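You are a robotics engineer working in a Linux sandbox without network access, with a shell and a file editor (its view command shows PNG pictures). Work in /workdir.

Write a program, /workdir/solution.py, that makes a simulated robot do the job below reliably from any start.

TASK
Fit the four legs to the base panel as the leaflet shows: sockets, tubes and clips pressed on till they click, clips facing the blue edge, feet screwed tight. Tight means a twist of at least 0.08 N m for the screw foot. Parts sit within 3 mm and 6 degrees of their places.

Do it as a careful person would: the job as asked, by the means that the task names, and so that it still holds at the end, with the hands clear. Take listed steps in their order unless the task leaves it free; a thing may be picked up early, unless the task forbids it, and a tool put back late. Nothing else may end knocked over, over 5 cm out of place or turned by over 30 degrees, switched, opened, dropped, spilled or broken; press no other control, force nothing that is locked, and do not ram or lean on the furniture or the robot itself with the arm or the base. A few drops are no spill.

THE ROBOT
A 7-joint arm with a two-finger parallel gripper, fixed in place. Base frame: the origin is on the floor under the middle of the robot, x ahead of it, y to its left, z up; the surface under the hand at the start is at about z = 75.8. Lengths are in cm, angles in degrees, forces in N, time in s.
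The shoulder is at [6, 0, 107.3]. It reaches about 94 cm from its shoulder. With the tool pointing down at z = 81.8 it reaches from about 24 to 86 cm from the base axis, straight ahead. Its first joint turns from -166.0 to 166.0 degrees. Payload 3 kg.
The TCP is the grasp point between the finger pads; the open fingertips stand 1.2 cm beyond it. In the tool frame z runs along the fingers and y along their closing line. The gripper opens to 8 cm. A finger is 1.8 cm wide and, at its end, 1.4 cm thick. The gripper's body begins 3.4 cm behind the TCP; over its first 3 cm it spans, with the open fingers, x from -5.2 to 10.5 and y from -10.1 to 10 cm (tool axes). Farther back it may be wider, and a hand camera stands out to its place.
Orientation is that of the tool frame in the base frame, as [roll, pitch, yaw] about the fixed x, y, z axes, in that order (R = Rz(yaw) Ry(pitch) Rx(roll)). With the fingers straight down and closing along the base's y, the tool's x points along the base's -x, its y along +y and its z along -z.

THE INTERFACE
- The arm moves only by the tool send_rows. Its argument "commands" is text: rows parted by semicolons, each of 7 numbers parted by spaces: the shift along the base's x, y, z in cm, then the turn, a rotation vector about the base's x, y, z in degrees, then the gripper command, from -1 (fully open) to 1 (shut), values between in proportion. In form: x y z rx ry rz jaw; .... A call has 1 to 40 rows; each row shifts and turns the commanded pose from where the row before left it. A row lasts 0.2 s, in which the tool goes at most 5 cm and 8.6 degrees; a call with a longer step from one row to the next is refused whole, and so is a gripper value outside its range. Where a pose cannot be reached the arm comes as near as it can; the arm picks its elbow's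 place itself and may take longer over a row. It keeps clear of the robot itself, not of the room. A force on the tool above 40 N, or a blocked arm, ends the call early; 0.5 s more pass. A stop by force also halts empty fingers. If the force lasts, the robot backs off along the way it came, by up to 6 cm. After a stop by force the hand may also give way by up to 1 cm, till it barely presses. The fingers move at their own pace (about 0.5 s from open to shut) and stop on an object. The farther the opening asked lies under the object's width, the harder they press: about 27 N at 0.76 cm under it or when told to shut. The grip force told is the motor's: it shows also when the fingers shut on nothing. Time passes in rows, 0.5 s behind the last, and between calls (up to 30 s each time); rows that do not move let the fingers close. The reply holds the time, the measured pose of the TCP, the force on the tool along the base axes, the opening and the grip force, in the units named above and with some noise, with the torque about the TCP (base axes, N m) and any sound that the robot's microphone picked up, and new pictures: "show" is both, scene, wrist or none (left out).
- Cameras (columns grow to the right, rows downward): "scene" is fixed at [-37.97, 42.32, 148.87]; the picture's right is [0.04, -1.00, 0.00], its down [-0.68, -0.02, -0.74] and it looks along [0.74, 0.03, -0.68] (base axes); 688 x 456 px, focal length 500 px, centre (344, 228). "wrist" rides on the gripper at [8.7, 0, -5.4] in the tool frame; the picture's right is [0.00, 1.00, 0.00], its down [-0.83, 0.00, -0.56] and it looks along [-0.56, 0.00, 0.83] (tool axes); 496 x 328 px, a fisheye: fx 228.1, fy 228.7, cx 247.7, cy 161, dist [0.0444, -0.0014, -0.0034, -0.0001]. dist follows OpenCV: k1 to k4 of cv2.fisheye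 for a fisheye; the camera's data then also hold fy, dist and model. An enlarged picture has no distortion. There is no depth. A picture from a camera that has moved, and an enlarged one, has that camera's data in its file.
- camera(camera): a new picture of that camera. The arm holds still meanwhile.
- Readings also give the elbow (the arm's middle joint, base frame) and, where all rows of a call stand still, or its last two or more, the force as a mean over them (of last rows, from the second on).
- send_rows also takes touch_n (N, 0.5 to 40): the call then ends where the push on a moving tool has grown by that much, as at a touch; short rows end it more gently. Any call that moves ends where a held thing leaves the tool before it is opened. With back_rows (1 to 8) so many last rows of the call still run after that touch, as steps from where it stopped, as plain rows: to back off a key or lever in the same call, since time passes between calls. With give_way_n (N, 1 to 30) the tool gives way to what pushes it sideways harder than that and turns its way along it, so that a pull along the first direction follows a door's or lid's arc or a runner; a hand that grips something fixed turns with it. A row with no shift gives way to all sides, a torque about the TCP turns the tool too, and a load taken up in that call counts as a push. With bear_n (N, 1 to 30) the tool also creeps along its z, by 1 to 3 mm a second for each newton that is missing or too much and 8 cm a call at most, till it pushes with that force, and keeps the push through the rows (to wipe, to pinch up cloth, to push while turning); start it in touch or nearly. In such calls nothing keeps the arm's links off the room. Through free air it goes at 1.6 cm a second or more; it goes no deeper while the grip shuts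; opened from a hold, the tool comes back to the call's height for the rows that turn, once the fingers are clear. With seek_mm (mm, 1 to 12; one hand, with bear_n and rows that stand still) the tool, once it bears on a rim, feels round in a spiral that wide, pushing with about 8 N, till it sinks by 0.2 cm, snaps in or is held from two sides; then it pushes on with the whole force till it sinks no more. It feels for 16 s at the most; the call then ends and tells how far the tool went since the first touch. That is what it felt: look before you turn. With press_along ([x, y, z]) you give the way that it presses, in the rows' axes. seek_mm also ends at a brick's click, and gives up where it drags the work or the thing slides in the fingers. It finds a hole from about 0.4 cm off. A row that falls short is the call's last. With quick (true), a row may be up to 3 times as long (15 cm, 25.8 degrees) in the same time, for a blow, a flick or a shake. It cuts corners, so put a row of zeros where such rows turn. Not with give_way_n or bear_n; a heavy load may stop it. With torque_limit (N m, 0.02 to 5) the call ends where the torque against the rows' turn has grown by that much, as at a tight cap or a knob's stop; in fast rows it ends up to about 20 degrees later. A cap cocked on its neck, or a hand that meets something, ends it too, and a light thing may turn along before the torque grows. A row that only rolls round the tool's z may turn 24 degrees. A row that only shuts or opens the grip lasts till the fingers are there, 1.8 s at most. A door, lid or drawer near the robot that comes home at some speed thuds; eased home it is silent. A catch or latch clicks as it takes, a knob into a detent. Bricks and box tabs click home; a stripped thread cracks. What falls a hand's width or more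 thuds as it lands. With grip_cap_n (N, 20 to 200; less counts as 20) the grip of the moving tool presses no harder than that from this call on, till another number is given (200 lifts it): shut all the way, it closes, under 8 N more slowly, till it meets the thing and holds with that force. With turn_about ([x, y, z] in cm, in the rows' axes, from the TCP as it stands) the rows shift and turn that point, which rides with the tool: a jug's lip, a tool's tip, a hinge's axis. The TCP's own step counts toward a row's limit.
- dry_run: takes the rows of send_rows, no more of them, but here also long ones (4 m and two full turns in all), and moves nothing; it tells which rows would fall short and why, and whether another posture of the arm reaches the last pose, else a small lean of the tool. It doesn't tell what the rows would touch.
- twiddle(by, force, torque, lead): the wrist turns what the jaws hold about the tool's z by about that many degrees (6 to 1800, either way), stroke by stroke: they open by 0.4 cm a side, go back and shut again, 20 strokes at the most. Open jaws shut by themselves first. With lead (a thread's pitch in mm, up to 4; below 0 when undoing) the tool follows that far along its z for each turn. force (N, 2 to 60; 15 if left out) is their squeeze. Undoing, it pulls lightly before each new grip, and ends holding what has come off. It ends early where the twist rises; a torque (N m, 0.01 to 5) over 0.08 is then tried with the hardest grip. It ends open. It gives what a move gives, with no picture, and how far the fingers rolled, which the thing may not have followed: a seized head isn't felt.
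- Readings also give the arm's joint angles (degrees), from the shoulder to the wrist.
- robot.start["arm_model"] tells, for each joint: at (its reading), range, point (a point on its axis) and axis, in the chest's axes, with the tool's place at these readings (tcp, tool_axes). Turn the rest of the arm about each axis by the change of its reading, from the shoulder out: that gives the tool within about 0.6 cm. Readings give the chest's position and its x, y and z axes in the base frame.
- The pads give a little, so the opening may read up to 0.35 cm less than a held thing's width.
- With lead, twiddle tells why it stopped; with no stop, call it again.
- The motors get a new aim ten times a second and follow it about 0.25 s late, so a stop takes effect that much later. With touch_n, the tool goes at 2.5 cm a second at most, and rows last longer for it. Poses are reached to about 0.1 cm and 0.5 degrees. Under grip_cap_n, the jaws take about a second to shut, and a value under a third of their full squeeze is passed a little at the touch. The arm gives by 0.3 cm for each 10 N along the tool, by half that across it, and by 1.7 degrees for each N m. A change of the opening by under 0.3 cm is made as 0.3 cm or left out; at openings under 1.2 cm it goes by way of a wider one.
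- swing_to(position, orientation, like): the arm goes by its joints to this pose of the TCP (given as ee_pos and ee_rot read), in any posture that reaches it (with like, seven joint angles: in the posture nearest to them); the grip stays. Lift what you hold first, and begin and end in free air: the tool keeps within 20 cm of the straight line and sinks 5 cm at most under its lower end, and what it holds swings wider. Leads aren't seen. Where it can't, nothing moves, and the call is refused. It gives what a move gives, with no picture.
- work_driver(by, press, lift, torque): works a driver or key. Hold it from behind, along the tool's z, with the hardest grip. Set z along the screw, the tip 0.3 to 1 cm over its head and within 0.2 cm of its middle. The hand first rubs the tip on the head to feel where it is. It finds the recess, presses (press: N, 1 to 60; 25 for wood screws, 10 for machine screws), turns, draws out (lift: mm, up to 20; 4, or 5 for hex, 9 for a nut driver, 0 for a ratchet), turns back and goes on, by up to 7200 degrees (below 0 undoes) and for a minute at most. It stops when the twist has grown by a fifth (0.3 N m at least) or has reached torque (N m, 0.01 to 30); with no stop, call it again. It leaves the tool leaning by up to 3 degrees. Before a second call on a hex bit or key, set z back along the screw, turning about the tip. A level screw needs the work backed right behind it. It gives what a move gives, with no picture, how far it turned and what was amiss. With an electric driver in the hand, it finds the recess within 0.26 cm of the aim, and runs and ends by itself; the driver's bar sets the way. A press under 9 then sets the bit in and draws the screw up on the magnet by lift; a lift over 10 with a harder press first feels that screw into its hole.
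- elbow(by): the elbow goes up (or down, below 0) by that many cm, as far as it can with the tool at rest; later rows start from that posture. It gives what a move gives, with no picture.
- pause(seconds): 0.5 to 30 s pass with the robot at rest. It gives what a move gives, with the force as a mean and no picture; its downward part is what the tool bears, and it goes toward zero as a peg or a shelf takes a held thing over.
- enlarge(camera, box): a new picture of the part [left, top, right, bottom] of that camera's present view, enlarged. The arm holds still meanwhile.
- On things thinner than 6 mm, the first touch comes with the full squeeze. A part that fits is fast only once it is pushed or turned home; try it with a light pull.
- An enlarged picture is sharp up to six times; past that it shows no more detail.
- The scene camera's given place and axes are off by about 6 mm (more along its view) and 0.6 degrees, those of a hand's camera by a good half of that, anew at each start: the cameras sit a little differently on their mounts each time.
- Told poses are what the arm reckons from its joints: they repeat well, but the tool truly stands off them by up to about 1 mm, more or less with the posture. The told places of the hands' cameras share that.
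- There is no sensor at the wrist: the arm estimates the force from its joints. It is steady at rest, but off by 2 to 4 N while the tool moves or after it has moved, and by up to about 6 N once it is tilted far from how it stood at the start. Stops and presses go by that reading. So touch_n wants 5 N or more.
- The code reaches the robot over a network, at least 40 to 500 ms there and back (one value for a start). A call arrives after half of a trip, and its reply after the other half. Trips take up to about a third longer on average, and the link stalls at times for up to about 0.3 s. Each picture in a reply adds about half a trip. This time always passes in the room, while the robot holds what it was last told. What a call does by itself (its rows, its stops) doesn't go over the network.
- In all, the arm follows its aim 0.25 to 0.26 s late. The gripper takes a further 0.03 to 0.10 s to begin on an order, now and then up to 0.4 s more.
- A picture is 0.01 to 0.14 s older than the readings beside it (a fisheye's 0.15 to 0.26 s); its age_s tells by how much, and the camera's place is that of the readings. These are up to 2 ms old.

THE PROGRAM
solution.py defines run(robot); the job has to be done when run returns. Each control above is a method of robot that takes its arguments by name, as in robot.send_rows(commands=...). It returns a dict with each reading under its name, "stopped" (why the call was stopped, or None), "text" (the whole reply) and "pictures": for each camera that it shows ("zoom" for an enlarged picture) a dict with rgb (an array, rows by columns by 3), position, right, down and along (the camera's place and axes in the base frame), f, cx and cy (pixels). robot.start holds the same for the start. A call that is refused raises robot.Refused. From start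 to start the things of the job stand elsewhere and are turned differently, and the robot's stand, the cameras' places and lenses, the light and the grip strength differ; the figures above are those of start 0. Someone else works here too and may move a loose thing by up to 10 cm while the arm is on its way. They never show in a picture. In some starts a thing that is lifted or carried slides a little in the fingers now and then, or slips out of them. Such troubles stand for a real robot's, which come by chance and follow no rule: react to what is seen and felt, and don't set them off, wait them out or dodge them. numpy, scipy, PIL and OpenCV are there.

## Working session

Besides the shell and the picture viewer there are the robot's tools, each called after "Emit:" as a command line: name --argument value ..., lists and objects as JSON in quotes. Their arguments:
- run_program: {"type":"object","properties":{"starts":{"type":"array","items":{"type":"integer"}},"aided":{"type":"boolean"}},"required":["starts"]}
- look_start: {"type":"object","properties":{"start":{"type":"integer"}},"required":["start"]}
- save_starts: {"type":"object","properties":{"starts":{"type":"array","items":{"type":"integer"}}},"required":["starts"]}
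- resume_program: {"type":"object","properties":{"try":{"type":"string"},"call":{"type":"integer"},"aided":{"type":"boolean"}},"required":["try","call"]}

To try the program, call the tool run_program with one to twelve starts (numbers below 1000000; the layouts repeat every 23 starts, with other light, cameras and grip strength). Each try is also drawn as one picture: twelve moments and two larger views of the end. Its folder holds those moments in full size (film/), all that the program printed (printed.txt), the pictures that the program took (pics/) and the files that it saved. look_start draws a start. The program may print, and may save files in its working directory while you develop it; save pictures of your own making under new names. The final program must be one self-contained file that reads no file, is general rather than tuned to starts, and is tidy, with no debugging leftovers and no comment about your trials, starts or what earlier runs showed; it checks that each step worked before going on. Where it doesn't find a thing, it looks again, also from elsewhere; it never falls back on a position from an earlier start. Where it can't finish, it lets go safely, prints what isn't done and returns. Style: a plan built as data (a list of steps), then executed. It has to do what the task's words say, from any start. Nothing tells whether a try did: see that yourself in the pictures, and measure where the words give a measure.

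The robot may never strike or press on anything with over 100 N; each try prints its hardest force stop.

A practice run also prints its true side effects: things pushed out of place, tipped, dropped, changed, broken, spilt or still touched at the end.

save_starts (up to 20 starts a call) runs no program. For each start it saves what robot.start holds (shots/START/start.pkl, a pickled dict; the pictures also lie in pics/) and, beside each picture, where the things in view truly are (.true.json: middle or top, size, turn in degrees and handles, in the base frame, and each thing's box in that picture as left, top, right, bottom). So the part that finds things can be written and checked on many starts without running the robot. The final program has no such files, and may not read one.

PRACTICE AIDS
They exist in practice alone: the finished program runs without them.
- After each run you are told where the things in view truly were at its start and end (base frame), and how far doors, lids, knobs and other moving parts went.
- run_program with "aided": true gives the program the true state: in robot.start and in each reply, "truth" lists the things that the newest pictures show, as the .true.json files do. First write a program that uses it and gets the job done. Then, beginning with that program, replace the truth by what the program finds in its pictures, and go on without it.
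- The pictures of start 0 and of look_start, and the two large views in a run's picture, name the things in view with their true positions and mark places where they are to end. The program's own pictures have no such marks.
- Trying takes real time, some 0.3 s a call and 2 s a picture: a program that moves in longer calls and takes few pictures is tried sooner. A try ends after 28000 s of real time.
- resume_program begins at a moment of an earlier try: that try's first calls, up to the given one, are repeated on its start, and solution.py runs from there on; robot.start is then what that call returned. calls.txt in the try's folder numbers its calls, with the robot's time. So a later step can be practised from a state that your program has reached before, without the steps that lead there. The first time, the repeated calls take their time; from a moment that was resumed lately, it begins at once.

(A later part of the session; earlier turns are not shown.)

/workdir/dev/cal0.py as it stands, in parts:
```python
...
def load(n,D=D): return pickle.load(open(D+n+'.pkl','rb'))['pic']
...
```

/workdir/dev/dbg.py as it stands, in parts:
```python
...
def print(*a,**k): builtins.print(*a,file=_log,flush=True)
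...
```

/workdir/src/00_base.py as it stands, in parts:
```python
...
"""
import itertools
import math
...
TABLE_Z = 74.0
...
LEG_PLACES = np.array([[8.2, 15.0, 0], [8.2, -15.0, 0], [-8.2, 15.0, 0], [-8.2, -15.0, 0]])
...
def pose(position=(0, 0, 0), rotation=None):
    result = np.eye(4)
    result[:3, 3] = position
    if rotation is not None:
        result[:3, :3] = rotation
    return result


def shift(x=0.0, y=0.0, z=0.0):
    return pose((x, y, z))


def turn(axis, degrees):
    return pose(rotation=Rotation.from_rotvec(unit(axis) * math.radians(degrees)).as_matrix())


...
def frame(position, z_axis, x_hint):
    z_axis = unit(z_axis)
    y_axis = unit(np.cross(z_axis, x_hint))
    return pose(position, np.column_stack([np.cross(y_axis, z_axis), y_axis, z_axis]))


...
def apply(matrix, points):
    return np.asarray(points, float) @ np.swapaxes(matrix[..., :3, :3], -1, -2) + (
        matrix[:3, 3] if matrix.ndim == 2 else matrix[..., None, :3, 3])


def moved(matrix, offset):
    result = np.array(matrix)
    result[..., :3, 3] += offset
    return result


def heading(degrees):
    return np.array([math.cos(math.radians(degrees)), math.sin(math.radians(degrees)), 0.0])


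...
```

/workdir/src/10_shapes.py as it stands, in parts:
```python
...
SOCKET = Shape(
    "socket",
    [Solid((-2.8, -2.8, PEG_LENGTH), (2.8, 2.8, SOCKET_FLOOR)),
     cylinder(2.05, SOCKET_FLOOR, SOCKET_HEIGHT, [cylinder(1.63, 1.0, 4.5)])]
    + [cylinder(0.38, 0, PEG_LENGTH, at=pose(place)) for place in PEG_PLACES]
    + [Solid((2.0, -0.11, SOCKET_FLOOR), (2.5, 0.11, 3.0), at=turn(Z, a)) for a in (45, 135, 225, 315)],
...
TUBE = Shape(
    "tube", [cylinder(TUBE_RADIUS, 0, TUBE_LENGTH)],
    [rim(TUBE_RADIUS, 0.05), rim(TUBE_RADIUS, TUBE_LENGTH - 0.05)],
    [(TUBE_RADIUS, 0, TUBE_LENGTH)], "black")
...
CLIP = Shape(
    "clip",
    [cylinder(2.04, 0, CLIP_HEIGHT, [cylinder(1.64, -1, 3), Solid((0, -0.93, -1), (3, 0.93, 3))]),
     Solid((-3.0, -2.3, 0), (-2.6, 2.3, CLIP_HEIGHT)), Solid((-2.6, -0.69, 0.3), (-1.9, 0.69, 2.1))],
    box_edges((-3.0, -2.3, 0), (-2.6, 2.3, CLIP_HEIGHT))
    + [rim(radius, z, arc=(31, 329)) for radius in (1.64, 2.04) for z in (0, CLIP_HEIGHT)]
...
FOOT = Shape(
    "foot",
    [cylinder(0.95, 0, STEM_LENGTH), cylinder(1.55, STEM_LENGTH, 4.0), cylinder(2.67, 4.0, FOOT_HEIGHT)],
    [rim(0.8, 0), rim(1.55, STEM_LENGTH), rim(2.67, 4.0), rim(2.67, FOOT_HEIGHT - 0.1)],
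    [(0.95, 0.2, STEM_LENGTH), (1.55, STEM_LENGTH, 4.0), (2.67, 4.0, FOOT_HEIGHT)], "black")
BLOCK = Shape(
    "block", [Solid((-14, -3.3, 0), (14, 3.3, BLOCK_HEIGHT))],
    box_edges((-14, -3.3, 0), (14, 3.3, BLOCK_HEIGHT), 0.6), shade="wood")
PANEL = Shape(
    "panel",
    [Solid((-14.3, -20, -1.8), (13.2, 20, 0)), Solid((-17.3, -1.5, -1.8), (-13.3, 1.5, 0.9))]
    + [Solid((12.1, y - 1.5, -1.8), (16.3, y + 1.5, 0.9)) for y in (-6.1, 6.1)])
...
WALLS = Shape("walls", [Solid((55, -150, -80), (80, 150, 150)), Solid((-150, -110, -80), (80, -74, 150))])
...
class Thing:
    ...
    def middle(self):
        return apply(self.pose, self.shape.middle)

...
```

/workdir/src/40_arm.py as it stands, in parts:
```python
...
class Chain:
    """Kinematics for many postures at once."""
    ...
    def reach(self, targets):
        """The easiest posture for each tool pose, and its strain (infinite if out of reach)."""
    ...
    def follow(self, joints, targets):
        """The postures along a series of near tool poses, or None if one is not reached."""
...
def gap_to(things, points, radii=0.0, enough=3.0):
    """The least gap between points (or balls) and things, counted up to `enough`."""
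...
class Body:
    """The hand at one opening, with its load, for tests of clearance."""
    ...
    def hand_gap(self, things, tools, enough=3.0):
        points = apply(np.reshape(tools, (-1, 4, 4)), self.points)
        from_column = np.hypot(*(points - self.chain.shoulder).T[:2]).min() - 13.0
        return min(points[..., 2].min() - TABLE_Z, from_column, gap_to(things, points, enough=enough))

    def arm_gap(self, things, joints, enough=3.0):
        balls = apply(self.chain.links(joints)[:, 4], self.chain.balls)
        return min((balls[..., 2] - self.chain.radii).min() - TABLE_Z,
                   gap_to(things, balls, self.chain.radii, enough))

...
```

```bash
cd /workdir && cat src/50_motion.py dev/dbg.py dev/e5.py dev/x0.py
```

```text
# ---------------------------------------------------------------- the arm itself

class Arm:
    """Drives the robot and keeps its last readings."""

    def __init__(self, robot):
        self.robot, self.chain = robot, Chain(robot.start)
        self.mount = np.eye(4)
        self.jaw = -1.0
        self.load = None
        self.sounds = []
        self.note(robot.start)

    def note(self, reply):
        self.reply = reply
        self.pose = pose(reply["ee_pos"], Rotation.from_euler("xyz", reply["ee_rot"], degrees=True).as_matrix())
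        self.joints = np.array(reply["joint angles"], float)
        self.opening = float(reply["gripper_width"])
        self.force = np.array(reply.get("mean force", reply["force"]), float)
        self.sounds += [row for row in reply["text"].splitlines() if row.startswith("heard")]
        return reply

    def call(self, name, **arguments):
        try:
            return self.note(getattr(self.robot, name)(**arguments))
        except self.robot.Refused as refusal:
            raise Trouble(f"{name} was refused: {refusal}") from refusal

    def body(self):
        return Body(self.chain, self.opening if self.load else 4 * (1 - self.jaw), self.load)

    def rows(self, steps, **options):
        """Sends rows of shifts and turns; tells whether they ran to their end."""
        rows = [" ".join(f"{value:.4f}" for value in (*step, self.jaw)) for step in steps]
        for first in range(0, len(rows), 40):
            reply = self.call("send_rows", commands="; ".join(rows[first:first + 40]), **options)
            if reply["stopped"]:
                return False
        return True

    def rest(self, count=2):
        return self.rows([np.zeros(6)] * count)

    def glide(self, target, pace=2.0, rest=1, **options):
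        """Moves in a straight line, by at most `pace` cm a row."""
        offset, rotation = difference(self.pose, target)
        count = max(1, math.ceil(max(np.linalg.norm(offset) / pace, np.linalg.norm(rotation) / 6)))
        return self.rows([np.append(offset, rotation) / count] * count + [np.zeros(6)] * rest, **options)

    def settle_at(self, target, within=0.06):
        """Glides to a pose and takes out what is left of the error."""
        for _ in range(3):
            if not self.glide(target, pace=1.5, rest=2):
                raise Trouble(f"the arm was stopped: {self.reply['stopped']}")
            offset, rotation = difference(self.pose, target)
            if np.linalg.norm(offset) < within and np.linalg.norm(rotation) < within * 10:
                return
        if np.linalg.norm(offset) > 0.4:
            raise Trouble("the arm fell short")

    def open_to(self, width):
        self.jaw = float(np.clip(1 - width / 4, -1, 1))
        self.rest(1)

    def swing(self, joints):
        target = self.chain.tool_at(joints)[0]
        reply = self.call(
            "swing_to", position=target[:3, 3].tolist(), like=[float(angle) for angle in joints],
            orientation=Rotation.from_matrix(target[:3, :3]).as_euler("xyz", degrees=True).tolist())
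        if reply["stopped"]:
            raise Trouble(f"the swing was stopped: {reply['stopped']}")

    def raised(self, joints, height):
        """The posture with the tool higher up, drawn in where the reach calls for it."""
        tool = self.chain.tool_at(joints)[0]
        outward = unit((tool[:3, 3] - self.chain.shoulder) * [1, 1, 0])
        targets = np.array([moved(tool, height * Z + back * outward) for back in (0, -4, 4, -9, -15)])
        postures, met = self.chain.solve(targets, joints, rounds=16, relax=False)
        return postures[met.argmax()] if met.any() else joints

    def route(self, goal, things, start=None):
        """Postures that lead to a goal clear of all things, or None."""
        start = self.joints if start is None else start
        body = self.body()
        start_gap, goal_gap = body.gap(things, start), body.gap(things, goal)

        def clear(first, second, first_gap, second_gap):
            ends = self.chain.tool_at([first, second])[:, :3, 3]
            length = np.linalg.norm(ends[1] - ends[0]) + 0.25 * np.abs(second - first).max()
            count = int(length / 2.5) + 2
            for share in sorted(np.arange(1, count) / count, key=lambda value: abs(value - 0.5)):
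                needed = min(2.5, first_gap - 0.3 + 0.15 * share * length,
                             second_gap - 0.3 + 0.15 * (1 - share) * length)
                if body.gap(things, first + share * (second - first)) < needed:
                    return False
            return True

        def candidates():
            yield []
            for height in (6, 13, 22):
                above_start, above_goal = self.raised(start, height), self.raised(goal, height)
                yield [above_start]
                yield [above_goal]
                yield [above_start, above_goal]
                yield [above_start, self.raised((above_start + above_goal) / 2, height), above_goal]

        for stops in candidates():
            postures = [start] + stops + [goal]
            gaps = [start_gap] + [body.gap(things, stop) for stop in stops] + [goal_gap]
            if min(gaps) >= min(start_gap, goal_gap, 2.5) and all(
                    clear(*postures[i:i + 2], *gaps[i:i + 2]) for i in range(len(stops) + 1)):
                return postures
        return None

    def travel(self, goal, things):
        postures = self.route(goal, things)
        if postures is None:
            raise Trouble("there is no clear way for the arm")
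        for first, second in zip(postures, postures[1:]):
            count = math.ceil((np.abs(second - first) / [40, 40, 60, 60, 70, 70, 170]).max())
            for index in range(count):
                self.swing(first + (second - first) * (index + 1) / count)

    def picture(self, point, radius):
        """An enlarged picture from the hand camera of a ball about a point."""
        local = apply(inverse(self.pose @ CAMERA), point)
        distance, aside = np.linalg.norm(local), math.hypot(local[0], local[1])
        lens = self.robot.start["pictures"]["wrist"]
        off_axis = math.atan2(aside, local[2])
        middle = lens["f"] * off_axis * (1 + 0.04 * off_axis ** 2) * local[:2] / max(aside, 1e-6)
        half = max(lens["f"] * 0.95 * math.atan(radius / distance), 36)
        rows, columns = np.shape(lens["rgb"])[:2]
        column, row = np.clip(middle + [lens["cx"], lens["cy"]], 30, [columns - 30, rows - 30])
        box = [max(column - half, 0), max(row - half, 0), min(column + half, columns), min(row + half, rows)]
        reply = self.robot.enlarge(camera="wrist", box=[int(value) for value in box])
        return View(reply["pictures"]["zoom"], self.mount, self.pose, self.opening)

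    def look(self, point, radius, eyes, things, turned=None):
        """Takes a picture from the best of the places `eyes`, a list of (place, cost)."""
        tools, costs = [], []
        for eye, cost in eyes:
            for roll in range(0, 360, 30) if turned is None else turned:
                camera = frame(eye, point - eye, heading(roll + 90) + 0.01 * Z) @ turn(X, -10)
                tool = camera @ inverse(CAMERA)
                tools.append(tool)
                costs.append(cost + (angle_between(tool[:3, 2], -Z) / 60) ** 2)
        joints, strain = self.chain.reach(tools)
        costs = np.array(costs) + strain + np.abs(joints - self.joints) @ [0.4, 0.4, 1, 0.4, 1, 0.5, 0.6] / 100
        body = self.body()
        for index in np.argsort(costs)[:np.isfinite(costs).sum()][:60]:
            if body.gap(things, joints[index]) >= 2.0 and self.route(joints[index], things):
                self.travel(joints[index], things)
                self.rest(1)
                return self.picture(point, radius)
        raise Trouble("there is no place to look from")


def eyes_over(point, distance, slants=(0, 15, 30, 45), ideal=0, headings=range(0, 360, 30)):
    """Camera places around a point, the dearer the more their slant differs from the ideal."""
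    return [(point + distance * (math.cos(math.radians(slant)) * Z + math.sin(math.radians(slant)) * heading(way)),
             (abs(slant - ideal) / 15) ** 1.5)
            for slant in slants for way in (headings if slant else [0])]


# ---- development aids
import pickle, time, builtins
np.set_printoptions(precision=2, suppress=True, linewidth=200)
_log=open('log.txt','w')
def print(*a,**k): builtins.print(*a,file=_log,flush=True)
_call=Arm.call
def _c(self,name,**a):
    r=_call(self,name,**a)
    extra=[t.split('; the commanded')[0] for t in r['text'].split('\n') if not t.startswith(('clock','ee_','force:','ft_','gripper_w','grip_f','joint a','elbow','chest','joints allow','mean f','stops so'))]
    self.ncall=getattr(self,'ncall',0)+1
    print('   ',self.ncall,name[:5],r['clock'],r['ee_pos'],r['ee_rot'],'F',self.force.round(1).tolist(),'w',r['gripper_width'],('dq %.1f'%np.abs(self.joints-a['like']).max()) if 'like' in a else '',{k:v for k,v in a.items() if k not in('commands','like','position','orientation')} or '','|'.join(extra))
    return r
Arm.call=_c
_pic=Arm.picture
def _p(self,point,radius):
    v=_pic(self,point,radius); self.ncall=getattr(self,'ncall',0)+1; v.n=self.ncall
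    pickle.dump(dict(rgb=v.rgb,told=v.told,f=v.focal,c=v.centre,tool=v.tool,opening=v.opening,mount=self.mount,point=point),open('v%03d.pkl'%v.n,'wb'))
    print('   ',self.ncall,'picture',np.round(point,1),radius)
    return v
Arm.picture=_p
def run(robot):
    arm=Arm(robot); t0=time.time()
    panel,sc=guess_panel(View(robot.start['pictures']['scene']))
    keep=Thing(Shape('zone',[Solid((20,-28,-2),(55,32,32)),Solid((-21,-65,-2),(30,65,12))]),panel)
    things=[keep,Thing(WALLS,panel)]
    c=panel[:3,3]; b=bearing(panel[:3,0]); views=[]
    for u,v,h,slant,roll in((-3,0,34,0,180),(0,0,32,20,90),(0,0,32,20,270),(-3,0,34,20,0)):
        p=apply(panel,[u,v,0])
        views.append(arm.look(p,22,eyes_over(p,h,(slant,),slant,[b+roll+k for k in(0,30,-30,180)] ),things,[b+roll+k for k in (-20,0,20)]))
        if len(views)==1: panel,n=match_holes(views[0],panel); print('holes',n)
    arm.mount,panel,res,used=calibrate(views,panel); print('cal',arm.mount[:3,3],res,used,panel[:3,3],bearing(panel[:3,0]))
    for u,vs in((-11,(48,24,0,-24,-48)),(18,(-46,-23,0,23,46))):
        for v in vs:
            p=apply(panel,[u,v,0]); arm.look(p,22,eyes_over(p,36),things)
    pickle.dump(dict(panel=panel,mount=arm.mount),open('cal.pkl','wb'))
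    print(time.time()-t0)
import math, pickle, time
import numpy as np, cv2
from PIL import Image
from scipy.spatial.transform import Rotation as Rot
np.set_printoptions(precision=2, suppress=True, linewidth=160)
import builtins
_f=open('log.txt','w')
def print(*a): builtins.print(*a,file=_f,flush=True)
def unit(v):
    v=np.asarray(v,float); return v/np.linalg.norm(v)
def rz(a): return Rot.from_euler('z',a,degrees=True).as_matrix()
def rot(ax,a): return Rot.from_rotvec(unit(ax)*np.radians(a)).as_matrix()
def down(xdir):
    "tool down, tool x at heading xdir"
    return rz(xdir)@np.diag([1.,-1,-1])
class X:
    def __init__(s,robot):
        s.r=robot; s.last=robot.start; s.jaw=-1; s.n=0; s.log=[]; s.sync(); s.quiet=False
    def sync(s): s.cp,s.cR=s.p,s.R
    @property
    def p(s): return np.array(s.last['ee_pos'],float)
    @property
    def R(s): return Rot.from_euler('xyz',s.last['ee_rot'],degrees=True).as_matrix()
    def say(s,tag=''):
        l=s.last
        if s.quiet: return
        extra=[t for t in l['text'].split('\n') if not t.startswith(('clock','ee_','force:','ft_','gripper_w','grip_f','joint a','elbow','chest','joints allow'))]
        print(tag,'t',l['clock'],'p',l['ee_pos'],'r',l['ee_rot'],'F',l['force'],'w',l['gripper_width'],l['grip_force'],'|'.join(e.split('; the commanded')[0] for e in extra if not e.startswith('mean f')))
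    def rows(s,rows,tag='',**k):
        s.last=s.r.send_rows(commands=';'.join(' '.join('%.4f'%v for v in r) for r in rows),**k); s.say(tag)
        for r in rows: s.cp=s.cp+r[:3]; s.cR=Rot.from_rotvec(np.radians(r[3:6])).as_matrix()@s.cR
        if s.last['stopped'] or 'bear_n' in k or 'give_way_n' in k: s.sync()
        return s.last
    def go(s,p=None,R=None,step=4,ang=8,jaw=None,tag='go',hold=0,**k):
        if jaw is not None: s.jaw=jaw
        d=np.zeros(3) if p is None else np.array(p,float)-s.cp
        w=np.zeros(3) if R is None else np.degrees(Rot.from_matrix(R@s.cR.T).as_rotvec())
        n=max(1,math.ceil(max(np.linalg.norm(d)/step,np.linalg.norm(w)/ang)))
        rows=[[*(d/n),*(w/n),s.jaw]]*n+[[0]*6+[s.jaw]]*hold
        while rows:
            s.rows(rows[:40],tag,**k); rows=rows[40:]
            if s.last['stopped']: break
        return s.last
    def by(s,d,**k): return s.go(s.cp+np.array(d),**k)
    def grip(s,w,**k):
        s.jaw=1-w/4; return s.rows([[0]*6+[s.jaw]],'grip',**k)
    def swing(s,p,R,like=None):
        k={} if like is None else {'like':list(like)}
        s.last=s.r.swing_to(position=[float(v) for v in p],orientation=[float(v) for v in Rot.from_matrix(R).as_euler('xyz',degrees=True)],**k); s.say('swing'); s.cp=np.array(p,float); s.cR=R
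    def keep(s,pic,name):
        Image.fromarray(pic['rgb']).save(name+'.png')
        pickle.dump(dict(pic=pic,p=s.p,R=s.R,w=s.last['gripper_width']),open(name+'.pkl','wb')); return pic
    def cam(s,name,c='wrist'):
        r=s.r.camera(camera=c); s.truth=r.get('truth'); return s.keep(r['pictures'][c],name)
    def zoom(s,name,box,c='wrist'):
        r=s.r.enlarge(camera=c,box=[int(v) for v in box]); return s.keep(r['pictures']['zoom'],name)
    def zoom_at(s,name,P,size,c='wrist'):
        if c=='wrist':
            C=s.p+s.R@[8.7,0,-5.4]; A=s.R@np.array([[0,1,0],[-.827,0,-.562],[-.562,0,.827]]).T
            v=A.T@(np.array(P)-C); th=math.atan2(np.hypot(v[0],v[1]),v[2]); u=228*th*(1+.0444*th*th)*v[:2]/np.hypot(v[0],v[1])+[247.7,161]
            h=228*size/np.linalg.norm(v)/2; W,H=496,328
        else:
            pc=s.r.start['pictures']['scene'] if not hasattr(s,'sc') else s.sc
            v=np.array([pc['right'],pc['down'],pc['along']])@(np.array(P)-pc['position']); u=pc['f']*v[:2]/v[2]+[pc['cx'],pc['cy']]
            h=pc['f']*size/v[2]/2; W,H=688,456
        return s.zoom(name,[max(0,u[0]-h*1.5),max(0,u[1]-h),min(W,u[0]+h*1.5),min(H,u[1]+h)],c)
    def view(s,name,P,head,dist,size,elev=90):
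        R=rot(rz(head)@[0,1,0],-(34.2-(90-elev)))@down(head)
        p=np.array(P)-dist*(R@[-.562,0,.827])-R@[8.7,0,-5.4]
        s.go(p,R,hold=3); print('   err',s.p-p,np.degrees(Rot.from_matrix(s.R@R.T).as_rotvec()))
        return s.zoom_at(name,P,size)
```

View /workdir/start0/pics/000_scene.png

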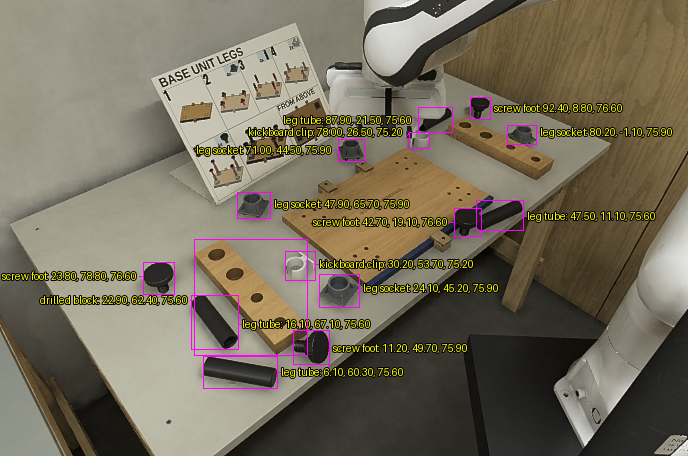

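```bash
cd /workdir && ls runs/00*/ runs/00*/pics | head -150; python3 -c "
import json
d=json.load(open('shots/0/pics/000_scene.true.json'))
for t in (d if isinstance(d,list) else d.get('things',d)): print(t)
"
```

```text
runs/002_start0/:
calls.txt
film
film.png
pics
printed.txt
solution.py
z0.png
z1.png
z2.png
z3.png
z4.png
z5.png
z6.png
z7.png

runs/002_start0/pics:
000_scene.json
000_scene.png
000_wrist.json
000_wrist.png
001_zoom.json
001_zoom.png
002_zoom.json
002_zoom.png
003_zoom.json
003_zoom.png
004_zoom.json
004_zoom.png
005_zoom.json
005_zoom.png
006_zoom.json
006_zoom.png
007_zoom.json
007_zoom.png
008_zoom.json
008_zoom.png

runs/003_start0/:
block.pkl
block.png
calls.txt
clip_side.pkl
clip_side.png
clip_top.pkl
clip_top.png
film
film.png
foot_lie.pkl
foot_lie.png
hand0.pkl
hand0.png
hand1.pkl
hand1.png
hand2.pkl
hand2.png
panel_raw.pkl
panel_raw.png
panel_top.pkl
panel_top.png
pics
printed.txt
sock_side.pkl
sock_side.png
sock_top.pkl
sock_top.png
solution.py
tube_end.pkl
tube_end.png
tube_top.pkl
tube_top.png
w0.pkl
w0.png
wz0.pkl
wz0.png
wz1.pkl
wz1.png
wz2.pkl
wz2.png

runs/003_start0/pics:
000_scene.json
000_scene.png
000_wrist.json
000_wrist.png
001_wrist.json
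001_wrist.png
002_zoom.json
002_zoom.png
003_zoom.json
003_zoom.png
004_zoom.json
004_zoom.png
007_zoom.json
007_zoom.png
008_wrist.json
008_wrist.png
012_zoom.json
012_zoom.png
015_zoom.json
015_zoom.png
019_zoom.json
019_zoom.png
022_zoom.json
022_zoom.png
026_zoom.json
026_zoom.png
029_zoom.json
029_zoom.png
033_zoom.json
033_zoom.png
037_zoom.json
037_zoom.png
039_zoom.json
039_zoom.png
042_zoom.json
042_zoom.png
044_zoom.json
044_zoom.png

runs/005_start0/:
cal0.pkl
cal0.png
cal1.pkl
cal1.png
cal2.pkl
cal2.png
cal3.pkl
cal3.png
cal4.pkl
cal4.png
cal5.pkl
cal5.png
calls.txt
clip_s.pkl
clip_s.png
clip_top.pkl
clip_top.png
film
film.png
foot_lie.pkl
foot_lie.png
foot_lie2.pkl
foot_lie2.png
foot_up.pkl
foot_up.png
hand0.pkl
hand0.png
hand1.pkl
hand1.png
{'name': 'leg socket', 'centre': [24.1, 45.2, 75.9], 'size': [5.6, 5.6, 3.9], 'yaw': 61.0, 'tilt': 0, 'foot_top_z': [74.0, 77.9], 'box': [319, 274, 359, 307]}
{'name': 'leg socket', 'centre': [80.2, -1.1, 75.9], 'size': [5.6, 5.6, 3.9], 'yaw': -65.0, 'tilt': 0, 'foot_top_z': [74.0, 77.9], 'box': [507, 125, 536, 144]}
{'name': 'leg socket', 'centre': [47.9, 65.7, 75.9], 'size': [5.6, 5.6, 3.9], 'yaw': 77.0, 'tilt': 0, 'foot_top_z': [74.0, 77.9], 'box': [237, 192, 270, 218]}
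{'name': 'leg socket', 'centre': [71.0, 44.5, 75.9], 'size': [5.6, 5.6, 3.9], 'yaw': 104.0, 'tilt': 0, 'foot_top_z': [74.0, 77.9], 'box': [338, 139, 364, 161]}
{'name': 'leg tube', 'centre': [16.1, 67.1, 75.6], 'size': [3.1, 3.1, 11.5], 'yaw': 42.0, 'tilt': 90, 'foot_top_z': [74.0, 77.1], 'box': [191, 295, 238, 349]}
{'name': 'leg tube', 'centre': [47.5, 11.1, 75.6], 'size': [3.1, 3.1, 11.5], 'yaw': -146.0, 'tilt': 90, 'foot_top_z': [73.4, 77.7], 'box': [476, 200, 523, 230]}
{'name': 'leg tube', 'centre': [6.1, 60.3, 75.6], 'size': [3.1, 3.1, 11.5], 'yaw': 82.0, 'tilt': 90, 'foot_top_z': [74.0, 77.1], 'box': [203, 356, 277, 388]}
{'name': 'leg tube', 'centre': [87.9, 21.5, 75.6], 'size': [3.1, 3.1, 11.5], 'yaw': -45.0, 'tilt': 90, 'foot_top_z': [74.0, 77.1], 'box': [418, 107, 452, 132]}
{'name': 'kickboard clip', 'centre': [30.2, 53.7, 75.2], 'size': [4.6, 4.8, 2.4], 'yaw': 48.0, 'tilt': 0, 'foot_top_z': [74.0, 76.4], 'box': [285, 251, 315, 280]}
{'name': 'kickboard clip', 'centre': [78.0, 26.5, 75.2], 'size': [4.6, 4.8, 2.4], 'yaw': -180.0, 'tilt': 0, 'foot_top_z': [74.0, 76.4], 'box': [409, 132, 429, 148]}
{'name': 'screw foot', 'centre': [23.8, 78.8, 76.6], 'size': [5.4, 5.4, 5.2], 'yaw': -54.0, 'tilt': 0, 'foot_top_z': [74.0, 79.2], 'box': [143, 262, 174, 294]}
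{'name': 'screw foot', 'centre': [92.4, 8.8, 76.6], 'size': [5.4, 5.4, 5.2], 'yaw': -131.0, 'tilt': 0, 'foot_top_z': [74.0, 79.2], 'box': [470, 97, 490, 119]}
{'name': 'screw foot', 'centre': [11.2, 49.7, 75.9], 'size': [5.4, 5.4, 5.2], 'yaw': -3.0, 'tilt': 67, 'foot_top_z': [71.4, 80.3], 'box': [293, 330, 329, 364]}
{'name': 'screw foot', 'centre': [42.7, 19.1, 76.6], 'size': [5.4, 5.4, 5.2], 'yaw': -165.0, 'tilt': 0, 'foot_top_z': [74.0, 79.2], 'box': [454, 208, 481, 236]}
{'name': 'drilled block', 'centre': [22.9, 62.4, 75.6], 'size': [6.6, 28.0, 3.2], 'yaw': -47.0, 'tilt': 0, 'foot_top_z': [74.0, 77.2], 'box': [194, 239, 307, 355]}
```

```bash
cd /workdir && python3 dev/mont.py /tmp/m.png 3 runs/002_start0/z{0,1,2,3,4,5}.png && python3 dev/mont.py /tmp/m2.png 3 runs/005_start0/{foot_lie,foot_lie2,foot_up,clip_top,clip_s,tube_end}.png; cat dev/mont.py
```

```text
(2064, 912) [(688, 456), (688, 456), (688, 456), (688, 456), (688, 456), (688, 456)]
(1488, 992) [(496, 496), (496, 496), (496, 496), (496, 496), (496, 496), (496, 496)]
import sys
from PIL import Image
out=sys.argv[1]; cols=int(sys.argv[2]); fs=sys.argv[3:]
ims=[Image.open(f).convert('RGB') for f in fs]
w=max(i.width for i in ims); h=max(i.height for i in ims)
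M=Image.new('RGB',(w*cols,h*((len(ims)+cols-1)//cols)))
for k,i in enumerate(ims): M.paste(i,(w*(k%cols),h*(k//cols)))
M.save(out); print(M.size,[i.size for i in ims])
```

View /tmp/m.png

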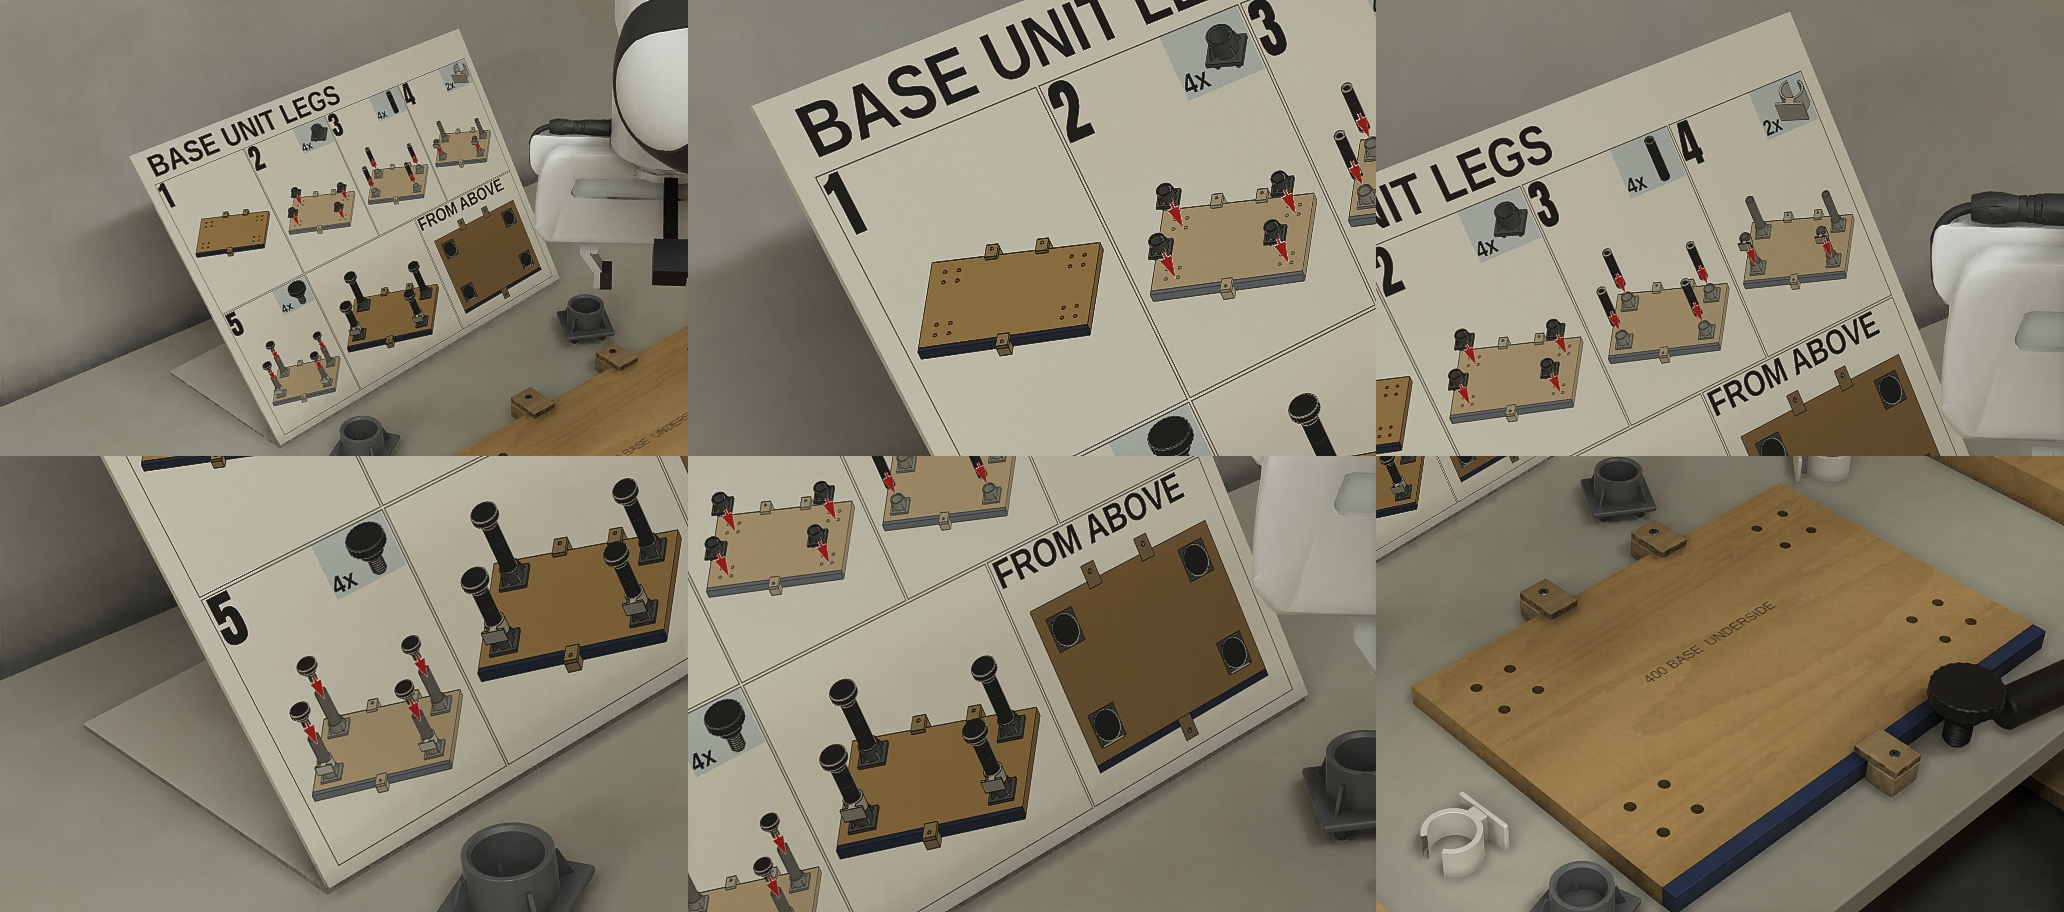

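View /tmp/m2.png

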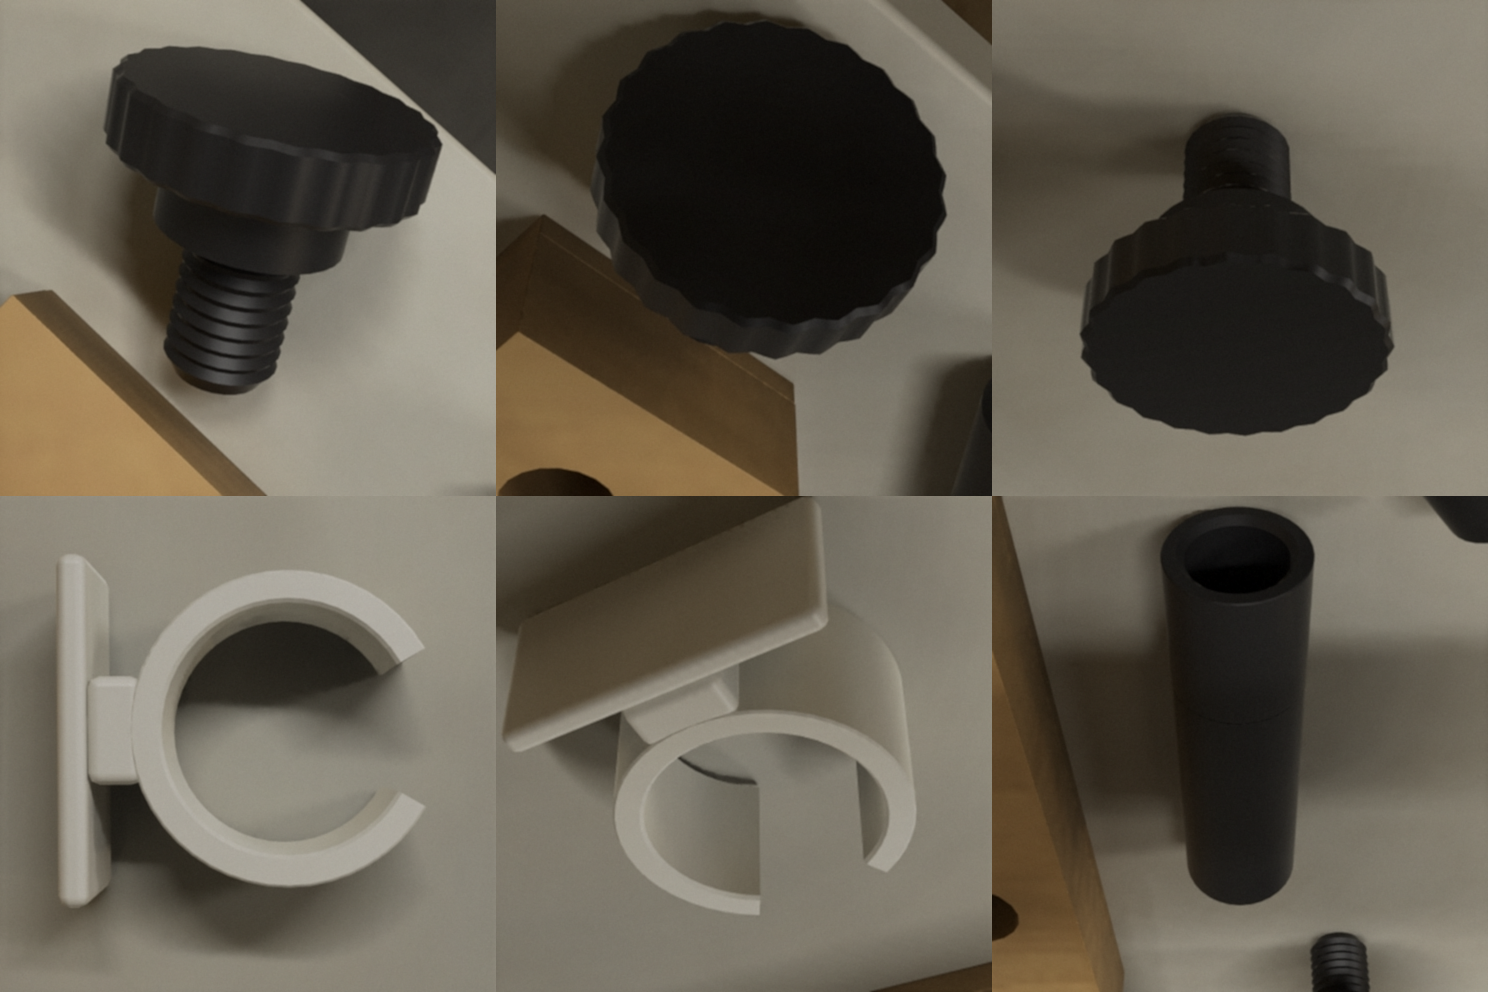

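```bash
cd /workdir && cat > src/60_plan.py <<'EOF'
# ---------------------------------------------------------------- planning grips

DOWN = pose(rotation=np.diag([-1.0, 1.0, -1.0]))
APPROACH = 6.0


@dataclass(eq=False)
class Grip:
    """The tool's pose in a part's frame. Grips of one `kind` differ by a symmetry of the part."""
    pose: np.ndarray
    width: float
    cost: float = 0.0
    kind: tuple = None


def make_grip(height, way, tilt, width, cost, back=0.0, aside=0.0, period=360):
    """The hand comes from the heading `way`, tilted from the part's axis with its camera on top."""
    tool = shift(z=height) @ turn(Z, way) @ shift(back, aside) @ turn(Y, tilt) @ DOWN
    return Grip(tool, width, cost + (0.3 if tilt < 0 else 0), (height, way % period, tilt, back))


def socket_grips():
    for way, tilt, back in itertools.product(range(0, 360, 15), (-30, -15, 0, 15, 25, 35, 45), (0, 0.6)):
        on_ribs = (0, 0.5, 5, 6, 5, 0.5)[way % 90 // 15]
        yield make_grip(3.25, way, tilt, 4.1, on_ribs + (tilt / 30) ** 2 + 5 * back, back, period=90)


def tube_grips():
    tilts = [sign * tilt for tilt in (0, 20, 35, 45, 55, 65, 78, 90, 105, 120, 135) for sign in (1, -1)][1:]
    for height, way, tilt, back in itertools.product(
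            (1.0, 2.5, 4.0, 5.5, 7.0, 8.2, 9.2, 10.2), range(0, 360, 10), tilts, (0, 0.6)):
        cost = ((abs(tilt) - 60) / 45) ** 2 + 0.1 * abs(height - 9) + 2 * back
        yield make_grip(height, way, tilt, 3.1, cost, back * np.sign(tilt), period=10)


def clip_grips():
    for way, tilt in itertools.product(range(0, 360, 10), (-20, 0, 20, 30, 40, 45, 50, 60, 70)):
        slant = abs((way + 90) % 180 - 90)
        cost = ((tilt - 50) / 40) ** 2
        if slant <= 20:
            for back in (0, 0.5, 0.9):
                yield make_grip(1.8, way, tilt, 4.08, cost + (slant / 20) ** 2 + back, back)
        elif slant == 90:
            for back in (1.0, 1.5):
                yield make_grip(1.8, way, tilt, 4.77, cost + 1 + back, back, 0.615 if way == 90 else -0.615)


def foot_grips():
    tilts = [sign * tilt for tilt in (0, 15, 25, 35, 45, 55, 67, 80) for sign in (1, -1)][1:]
    for way, tilt, back in itertools.product(range(0, 360, 10), tilts, (0, 0.6)):
        yield make_grip(4.7, way, tilt, 5.3, (tilt / 20) ** 2 + 5 * back, back, period=10)


GRIPS = {SOCKET: list(socket_grips()), TUBE: list(tube_grips()), CLIP: list(clip_grips()), FOOT: list(foot_grips())}


@dataclass(eq=False)
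class Plan:
    """A posture at which a part is taken or let go."""
    cost: float
    joints: np.ndarray
    tool: np.ndarray
    index: int
    opening: float


class Planner:
    def __init__(self, chain):
        self.chain = chain

    def ranked(self, tools, costs, judge, limit=np.inf):
        """Plans for tool poses, cheapest first. `judge` gives the added cost and the opening, or None."""
        corners = apply(tools, [[x, y, z] for x, z in ((-2, -3.4), (2, -3.4)) for y in (-10, 10)]
                        + [[-5, 0, -4.3], [11, 0, -4.5], [0, 2.5, 1.2], [0, -2.5, 1.2]])
        usable = np.nonzero((corners[..., 2].min(1) > TABLE_Z) & (tools[:, 2, 2] < 0.1) & (costs < limit))[0]
        order = list(usable[np.argsort(costs[usable], kind="stable")])
        waiting = []
        while order or waiting:
            if order and (not waiting or costs[order[0]] < waiting[0][0]):
                batch, order = order[:120], order[120:]
                for index, joints, strain in zip(batch, *self.chain.reach(tools[batch])):
                    if costs[index] + min(strain, 4 + strain / 4) < limit:
                        heapq.heappush(waiting, (costs[index] + min(strain, 4 + strain / 4), index, joints, None))
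                continue
            cost, index, joints, opening = heapq.heappop(waiting)
            if opening is not None:
                yield Plan(cost, joints, tools[index], index, opening)
            elif (verdict := judge(index, joints)) is not None and cost + verdict[0] < limit:
                heapq.heappush(waiting, (cost + verdict[0], index, joints, verdict[1]))

    def judge(self, part, width, tool, joints, things, rise):
        """Cost and opening for going in open and out with the part, or the other way round."""
        backs = [tool @ shift(z=-distance) for distance in np.arange(0, APPROACH + 0.1, 1.5)]
        ups = [moved(tool, height * Z) for height in np.linspace(0, rise, int(rise / 1.5) + 2)]
        shut = Body(self.chain, width + 0.5)
        own = gap_to([part], apply(tool, shut.points))
        if own < 0.1:
            return None
        gap = min(shut.hand_gap(things, ups, 1.5), shut.arm_gap(things, joints) - 0.7)
        if gap < 0.15:
            return None
        verdicts = []
        for play in (2.0, 1.2, 0.7):
            least = min(gap, Body(self.chain, min(width + play, 8)).hand_gap(things, backs, 1.5))
            verdicts.append((0.6 / play ** 2 + 0.6 / least - 0.7 if least > 0.15 else np.inf, min(width + play, 8)))
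            if least >= gap:
                break
        if min(verdicts)[0] == np.inf:
            return None
        if self.chain.follow(joints, [backs[2], backs[-1]]) is None:
            return None
        if self.chain.follow(joints, [ups[len(ups) // 2], ups[-1]]) is None:
            return None
        return min(verdicts)

    def picks(self, part, grips, things, limit=np.inf):
        """Ways to take a part, best first; their index tells the grip."""
        tools = part.pose @ np.array([grip.pose for grip in grips])
        rise = 3.5
        return self.ranked(
            tools, np.array([grip.cost for grip in grips]) + (np.abs(tools[:, 2, 1]) * 6) ** 2,
            lambda index, joints: self.judge(part, grips[index].width, tools[index], joints, things, rise), limit)

    def places(self, shape, grip, goals, rise, things, limit=np.inf):
        """Ways to set a held part down at one of the goals, best first; their index tells the goal."""
        tools = goals @ grip.pose
        return self.ranked(
            tools, np.zeros(len(tools)),
            lambda index, joints: self.judge(Thing(shape, goals[index]), grip.width, tools[index], joints, things, rise),
            limit)

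    def direct(self, part, goals, rise, things, limit=16.0):
        """The best grip that both takes a part and sets it down at a goal: (cost, grip, pick)."""
        grips, placings, best = GRIPS[part.shape], {}, None
        for pick in self.picks(part, grips, things, limit):
            if pick.cost >= limit or len(placings) > 80:
                break
            grip = grips[pick.index]
            if grip.kind not in placings:
                placings[grip.kind] = next(self.places(part.shape, grip, goals, rise, things, limit - pick.cost), None)
            place = placings[grip.kind]
            if place and pick.cost + place.cost < limit:
                limit = pick.cost + place.cost
                best = (limit, grip, pick, place)
        return best
EOF
sed -i 's/^import itertools/import heapq\nimport itertools/' src/00_base.py
cat > dev/lib.py <<'EOF'
import glob, pickle, json, sys, time, os
exec(''.join(open(f).read()+'\n\n' for f in sorted(glob.glob('/workdir/src/*.py'))))
np.set_printoptions(precision=2, suppress=True, linewidth=200)
exec(open('/workdir/dev/truth.py').read())
def start_of(n): return pickle.load(open(f'/workdir/shots/{n}/start.pkl','rb'))
def truth_of(n):
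    out=[]
    for c in ('scene','wrist'):
        d=json.load(open(f'/workdir/shots/{n}/pics/000_{c}.true.json'))
        for t in (d if isinstance(d,list) else d.get('things',d)):
            if not any(o['name']==t['name'] and np.linalg.norm(np.subtract(o['centre'],t['centre']))<0.5 for o in out): out.append(t)
    return out
EOF
cat > dev/truth.py <<'EOF'
def from_truth(t):
    c=np.array(t['centre'],float); n=t['name']
    if n=='leg socket': return Thing(SOCKET,pose(c)@turn(Z,t['yaw'])@shift(z=-1.95+0.05))
    if n=='kickboard clip': return Thing(CLIP,pose(c)@turn(Z,t['yaw']+90)@shift(0.38,0,-1.2))
    if n=='leg tube':
        if t['tilt']<45: return Thing(TUBE,pose(c)@shift(z=-5.75))
        c[2]-=0.05
        return Thing(TUBE,frame(c,-heading(t['yaw']),Z)@shift(z=-5.75))
    if n=='screw foot':
        if t['tilt']<20: return Thing(FOOT,pose(c)@shift(z=-2.6))
        return Thing(FOOT,frame(c,heading(t['yaw']-90)*math.sin(math.radians(67))+Z*math.cos(math.radians(67)),Z)@shift(z=-2.6))
    if n=='drilled block': return Thing(BLOCK,pose(c)@turn(Z,t['yaw']+90)@shift(z=-1.6))
EOF
cat > dev/t_plan.py <<'EOF'
exec(open('/workdir/dev/lib.py').read())
pg=pickle.load(open('/workdir/dev/panel_guess.pkl','rb'))
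for n in map(int,sys.argv[1:]):
    st=start_of(n); ch=Chain(st); pl=Planner(ch); panel=pg[n]
    things=[from_truth(t) for t in truth_of(n)]; things=[t for t in things if t]
    things+=[Thing(PANEL,panel),Thing(WALLS,panel)]
    out=[]
    for shape,z,yaws,rise,legs in ((SOCKET,-1.1,range(0,360,90),2.5,(0,1,2,3)),(TUBE,0.4,range(0,360,15),4,(0,1,2,3)),(CLIP,2.8,(0,),10.5,(2,3)),(FOOT,9.3,range(0,360,30),4,(0,1,2,3))):
        for leg in legs:
            goals=np.array([panel@pose(LEG_PLACES[leg]+z*Z)@turn(Z,a) for a in yaws])
            parts=[t for t in things if t.shape is shape and not t.fitted]
            if not parts: out.append(shape.name[0]+':missing'); things.append(Thing(shape,goals[0],fitted=True)); continue
            p=min(parts,key=lambda t:np.hypot(t.middle[0]-6,t.middle[1])); others=[t for t in things if t is not p]
            t0=time.time(); b=pl.direct(p,goals,rise,others)
            r=np.hypot(p.middle[0]-6,p.middle[1])
            if b: out.append('%s%.1f%s'%(shape.name[0],b[0],'' if shape in(SOCKET,FOOT) and b[1].kind[2]==0 else '(%g,%d,%d)'%b[1].kind[:3]))
            else:
                k=next(pl.picks(p,GRIPS[shape],others),None)
                out.append('%s[r%.0f %s]'%(shape.name[0].upper(),r,'stage %.1f'%k.cost if k else 'NOPICK'))
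            if time.time()-t0>4: out[-1]+='/%ds'%(time.time()-t0)
            p.pose=goals[0]; p.fitted=True
    print(n,' '.join(out),flush=True)
EOF
(OMP_NUM_THREADS=1 python3 dev/t_plan.py 0 1 2 3 4 5 6 7 8 9 > /tmp/a.txt 2>&1 &  OMP_NUM_THREADS=1 python3 dev/t_plan.py 10 11 12 13 14 15 16 17 18 19 > /tmp/b.txt 2>&1; wait; cat /tmp/a.txt /tmp/b.txt)
```

```text
0 s-0.1 s-0.1 s-0.1 s0.1 t3.4(7,0,90) t2.0(8.2,0,90) t2.3(9.2,0,90) t5.8(10.2,0,90) C[r59 stage 1.7] C[r77 stage 1.5] f-0.3 f5.5(4.7,0,45) f0.3(4.7,0,15) f2.3(4.7,0,25)
1 s0.1 s-0.1 s0.1 s0.4 t1.7(9.2,0,90) T[r56 stage 2.3]/4s t1.5(9.2,0,90) t1.5(9.2,0,78) c5.4(1.8,270,45) c4.9(1.8,270,40) f0.3 f-0.3 f0.0 f0.3
2 s-0.1 s-0.1 s0.6 s-0.1 t1.8(9.2,0,90) t2.6(5.5,0,78) t1.7(7,0,90) t2.7(5.5,0,90) c7.5(1.8,270,50) c5.5(1.8,90,40) f0.3 f-0.3 f-0.3 f-0.3
3 s-0.1 s-0.1 s0.4 s-0.1 t1.8(9.2,0,90) t1.7(9.2,0,90) t1.5(9.2,0,78) t4.8(9.2,0,90) c6.5(1.8,270,40) C[r70 stage 3.2] f-0.3 f-0.3 f-0.3 f-0.2
4 s-0.1 s-0.1 s0.1 s-0.0 T[r31 NOPICK]/4s t2.0(8.2,0,90) t2.0(10.2,0,-65) t1.5(9.2,0,90) C[r66 stage 1.6] c5.1(1.8,180,50) f1.1 f-0.3 f0.9(4.7,0,15) f-0.2
5 s-0.1 s-0.1 s-0.1 s1.6(3.25,0,-15) t1.7(9.2,0,78) t2.1(7,0,90) t5.5(5.5,0,90) T[r85 stage 4.4] C[r74 stage 4.3] c5.3(1.8,340,45) f-0.2 f-0.3 f-0.3 f-0.3
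6 s-0.0 s-0.1 s0.1 s0.1 t2.0(7,0,90) t1.7(9.2,0,90) t2.4(5.5,0,90) t1.5(9.2,0,78) C[r65 stage 1.6] c5.3(1.8,20,45) f0.9 f-0.3 f0.3 f0.3(4.7,0,15)
7 s-0.1 s-0.1 s-0.1 s0.6(3.25,0,15) t4.0(7,0,78) t2.2(5.5,0,78) T[r68 NOPICK]/4s t2.1(5.5,0,78) c4.7(1.8,90,40) c5.3(1.8,90,40) f1.3(4.7,0,15) f0.6 f-0.3 f0.4
8 s-0.1 s-0.1 s-0.1 s4.3(3.25,15,45) t1.8(9.2,0,65) t1.9(9.2,0,90) t3.9(9.2,0,-78) T[r77 stage 2.3] c5.4(1.8,20,45) C[r82 stage 3.9] f-0.2 f-0.0 f-0.3 f2.9(4.7,0,-25)
9 s0.6 s-0.1 s-0.1 s0.5(3.25,0,15) t3.4(5.5,0,78) t4.4(4,0,78) t1.5(9.2,0,90) T[r86 NOPICK] C[r70 stage 1.7] c5.0(1.8,270,50) f1.5(4.7,0,15) f5.1(4.7,0,-45) f-0.3 f0.3(4.7,0,15)
10 s-0.1 s-0.1 s-0.1 s-0.1 t3.2(5.5,0,90) t5.8(7,0,90) t1.5(9.2,0,78) t2.0(10.2,0,65) C[r69 stage 3.4] c6.0(1.8,180,45) f0.2 f0.2 f-0.2 f1.2(4.7,0,-15)
11 s1.9 s-0.1 s-0.1 s0.1 t-0.2(9.2,0,55) t1.9(9.2,0,-65) t3.4(5.5,0,90) t4.4(5.5,0,90) C[r60 stage 1.9] C[r67 stage 1.6] f-0.3 f-0.3 f-0.3 f-0.2
12 s0.1 s-0.1 s-0.1 s-0.1 t2.6(9.2,0,90) t1.8(9.2,0,90) t1.5(9.2,0,78) t1.5(9.2,0,65) c5.2(1.8,270,50) C[r70 stage 3.7] f0.4 f-0.3 f-0.3 f-0.2
13 s-0.0 s-0.1 s-0.1 s-0.1 t3.1(9.2,0,90) T[r80 stage 3.3] t4.8(10.2,0,-55) T[r88 NOPICK] C[r69 stage 1.7] c5.2(1.8,270,40) f-0.3 f-0.2 f-0.3 f-0.3
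14 s0.4(3.25,0,15) s-0.1 s-0.1 s0.4(3.25,0,15) t1.7(9.2,0,90) t1.8(9.2,0,78) t1.5(9.2,0,78) t2.4(10.2,0,-45) C[r66 NOPICK] C[r73 stage 2.7] f-0.3 f-0.2 f-0.3 f0.3(4.7,0,15)
15 s-0.1 s-0.1 s-0.1 s0.4(3.25,0,15) t2.2(9.2,0,90) t7.5(8.2,0,-78) t2.7(5.5,0,90) t1.7(9.2,0,65) C[r69 stage 1.7]/4s C[r70 stage 1.7] f-0.3 f-0.3 f-0.2 f-0.3
16 s-0.1 s-0.1 s-0.1 s0.9(3.25,0,25) t1.9(9.2,0,90) T[r70 NOPICK]/4s t1.6(9.2,0,78) T[r85 stage 7.9] c5.2(1.8,270,50) c6.0(1.8,90,40) f-0.3 f-0.3 f-0.0 f-0.2
17 s-0.1 s-0.1 s-0.1 s-0.1 t2.8(8.2,0,90) t2.3(9.2,0,90) t1.6(9.2,0,90) t2.7(7,0,90) C[r69 stage 3.7] C[r72 stage 2.7] f-0.3 f-0.3 f-0.3 f-0.3
18 s0.2 s-0.1 s0.1 s0.4(3.25,0,15) T[r49 stage 2.7] t1.4(9.2,0,65) t1.6(8.2,0,90) t1.5(9.2,0,78) c4.8(1.8,180,50) c5.1(1.8,20,45) f-0.3 f-0.3 f-0.0 f0.4(4.7,0,15)
19 s-0.1 s-0.1 s0.2 s-0.1 t1.8(9.2,0,90) t1.5(9.2,0,65) t1.8(8.2,0,90) t3.9(8.2,0,-78) C[r60 stage 2.0] c8.1(1.8,180,45) f0.9(4.7,0,15) f-0.3 f0.1 f-0.2
```

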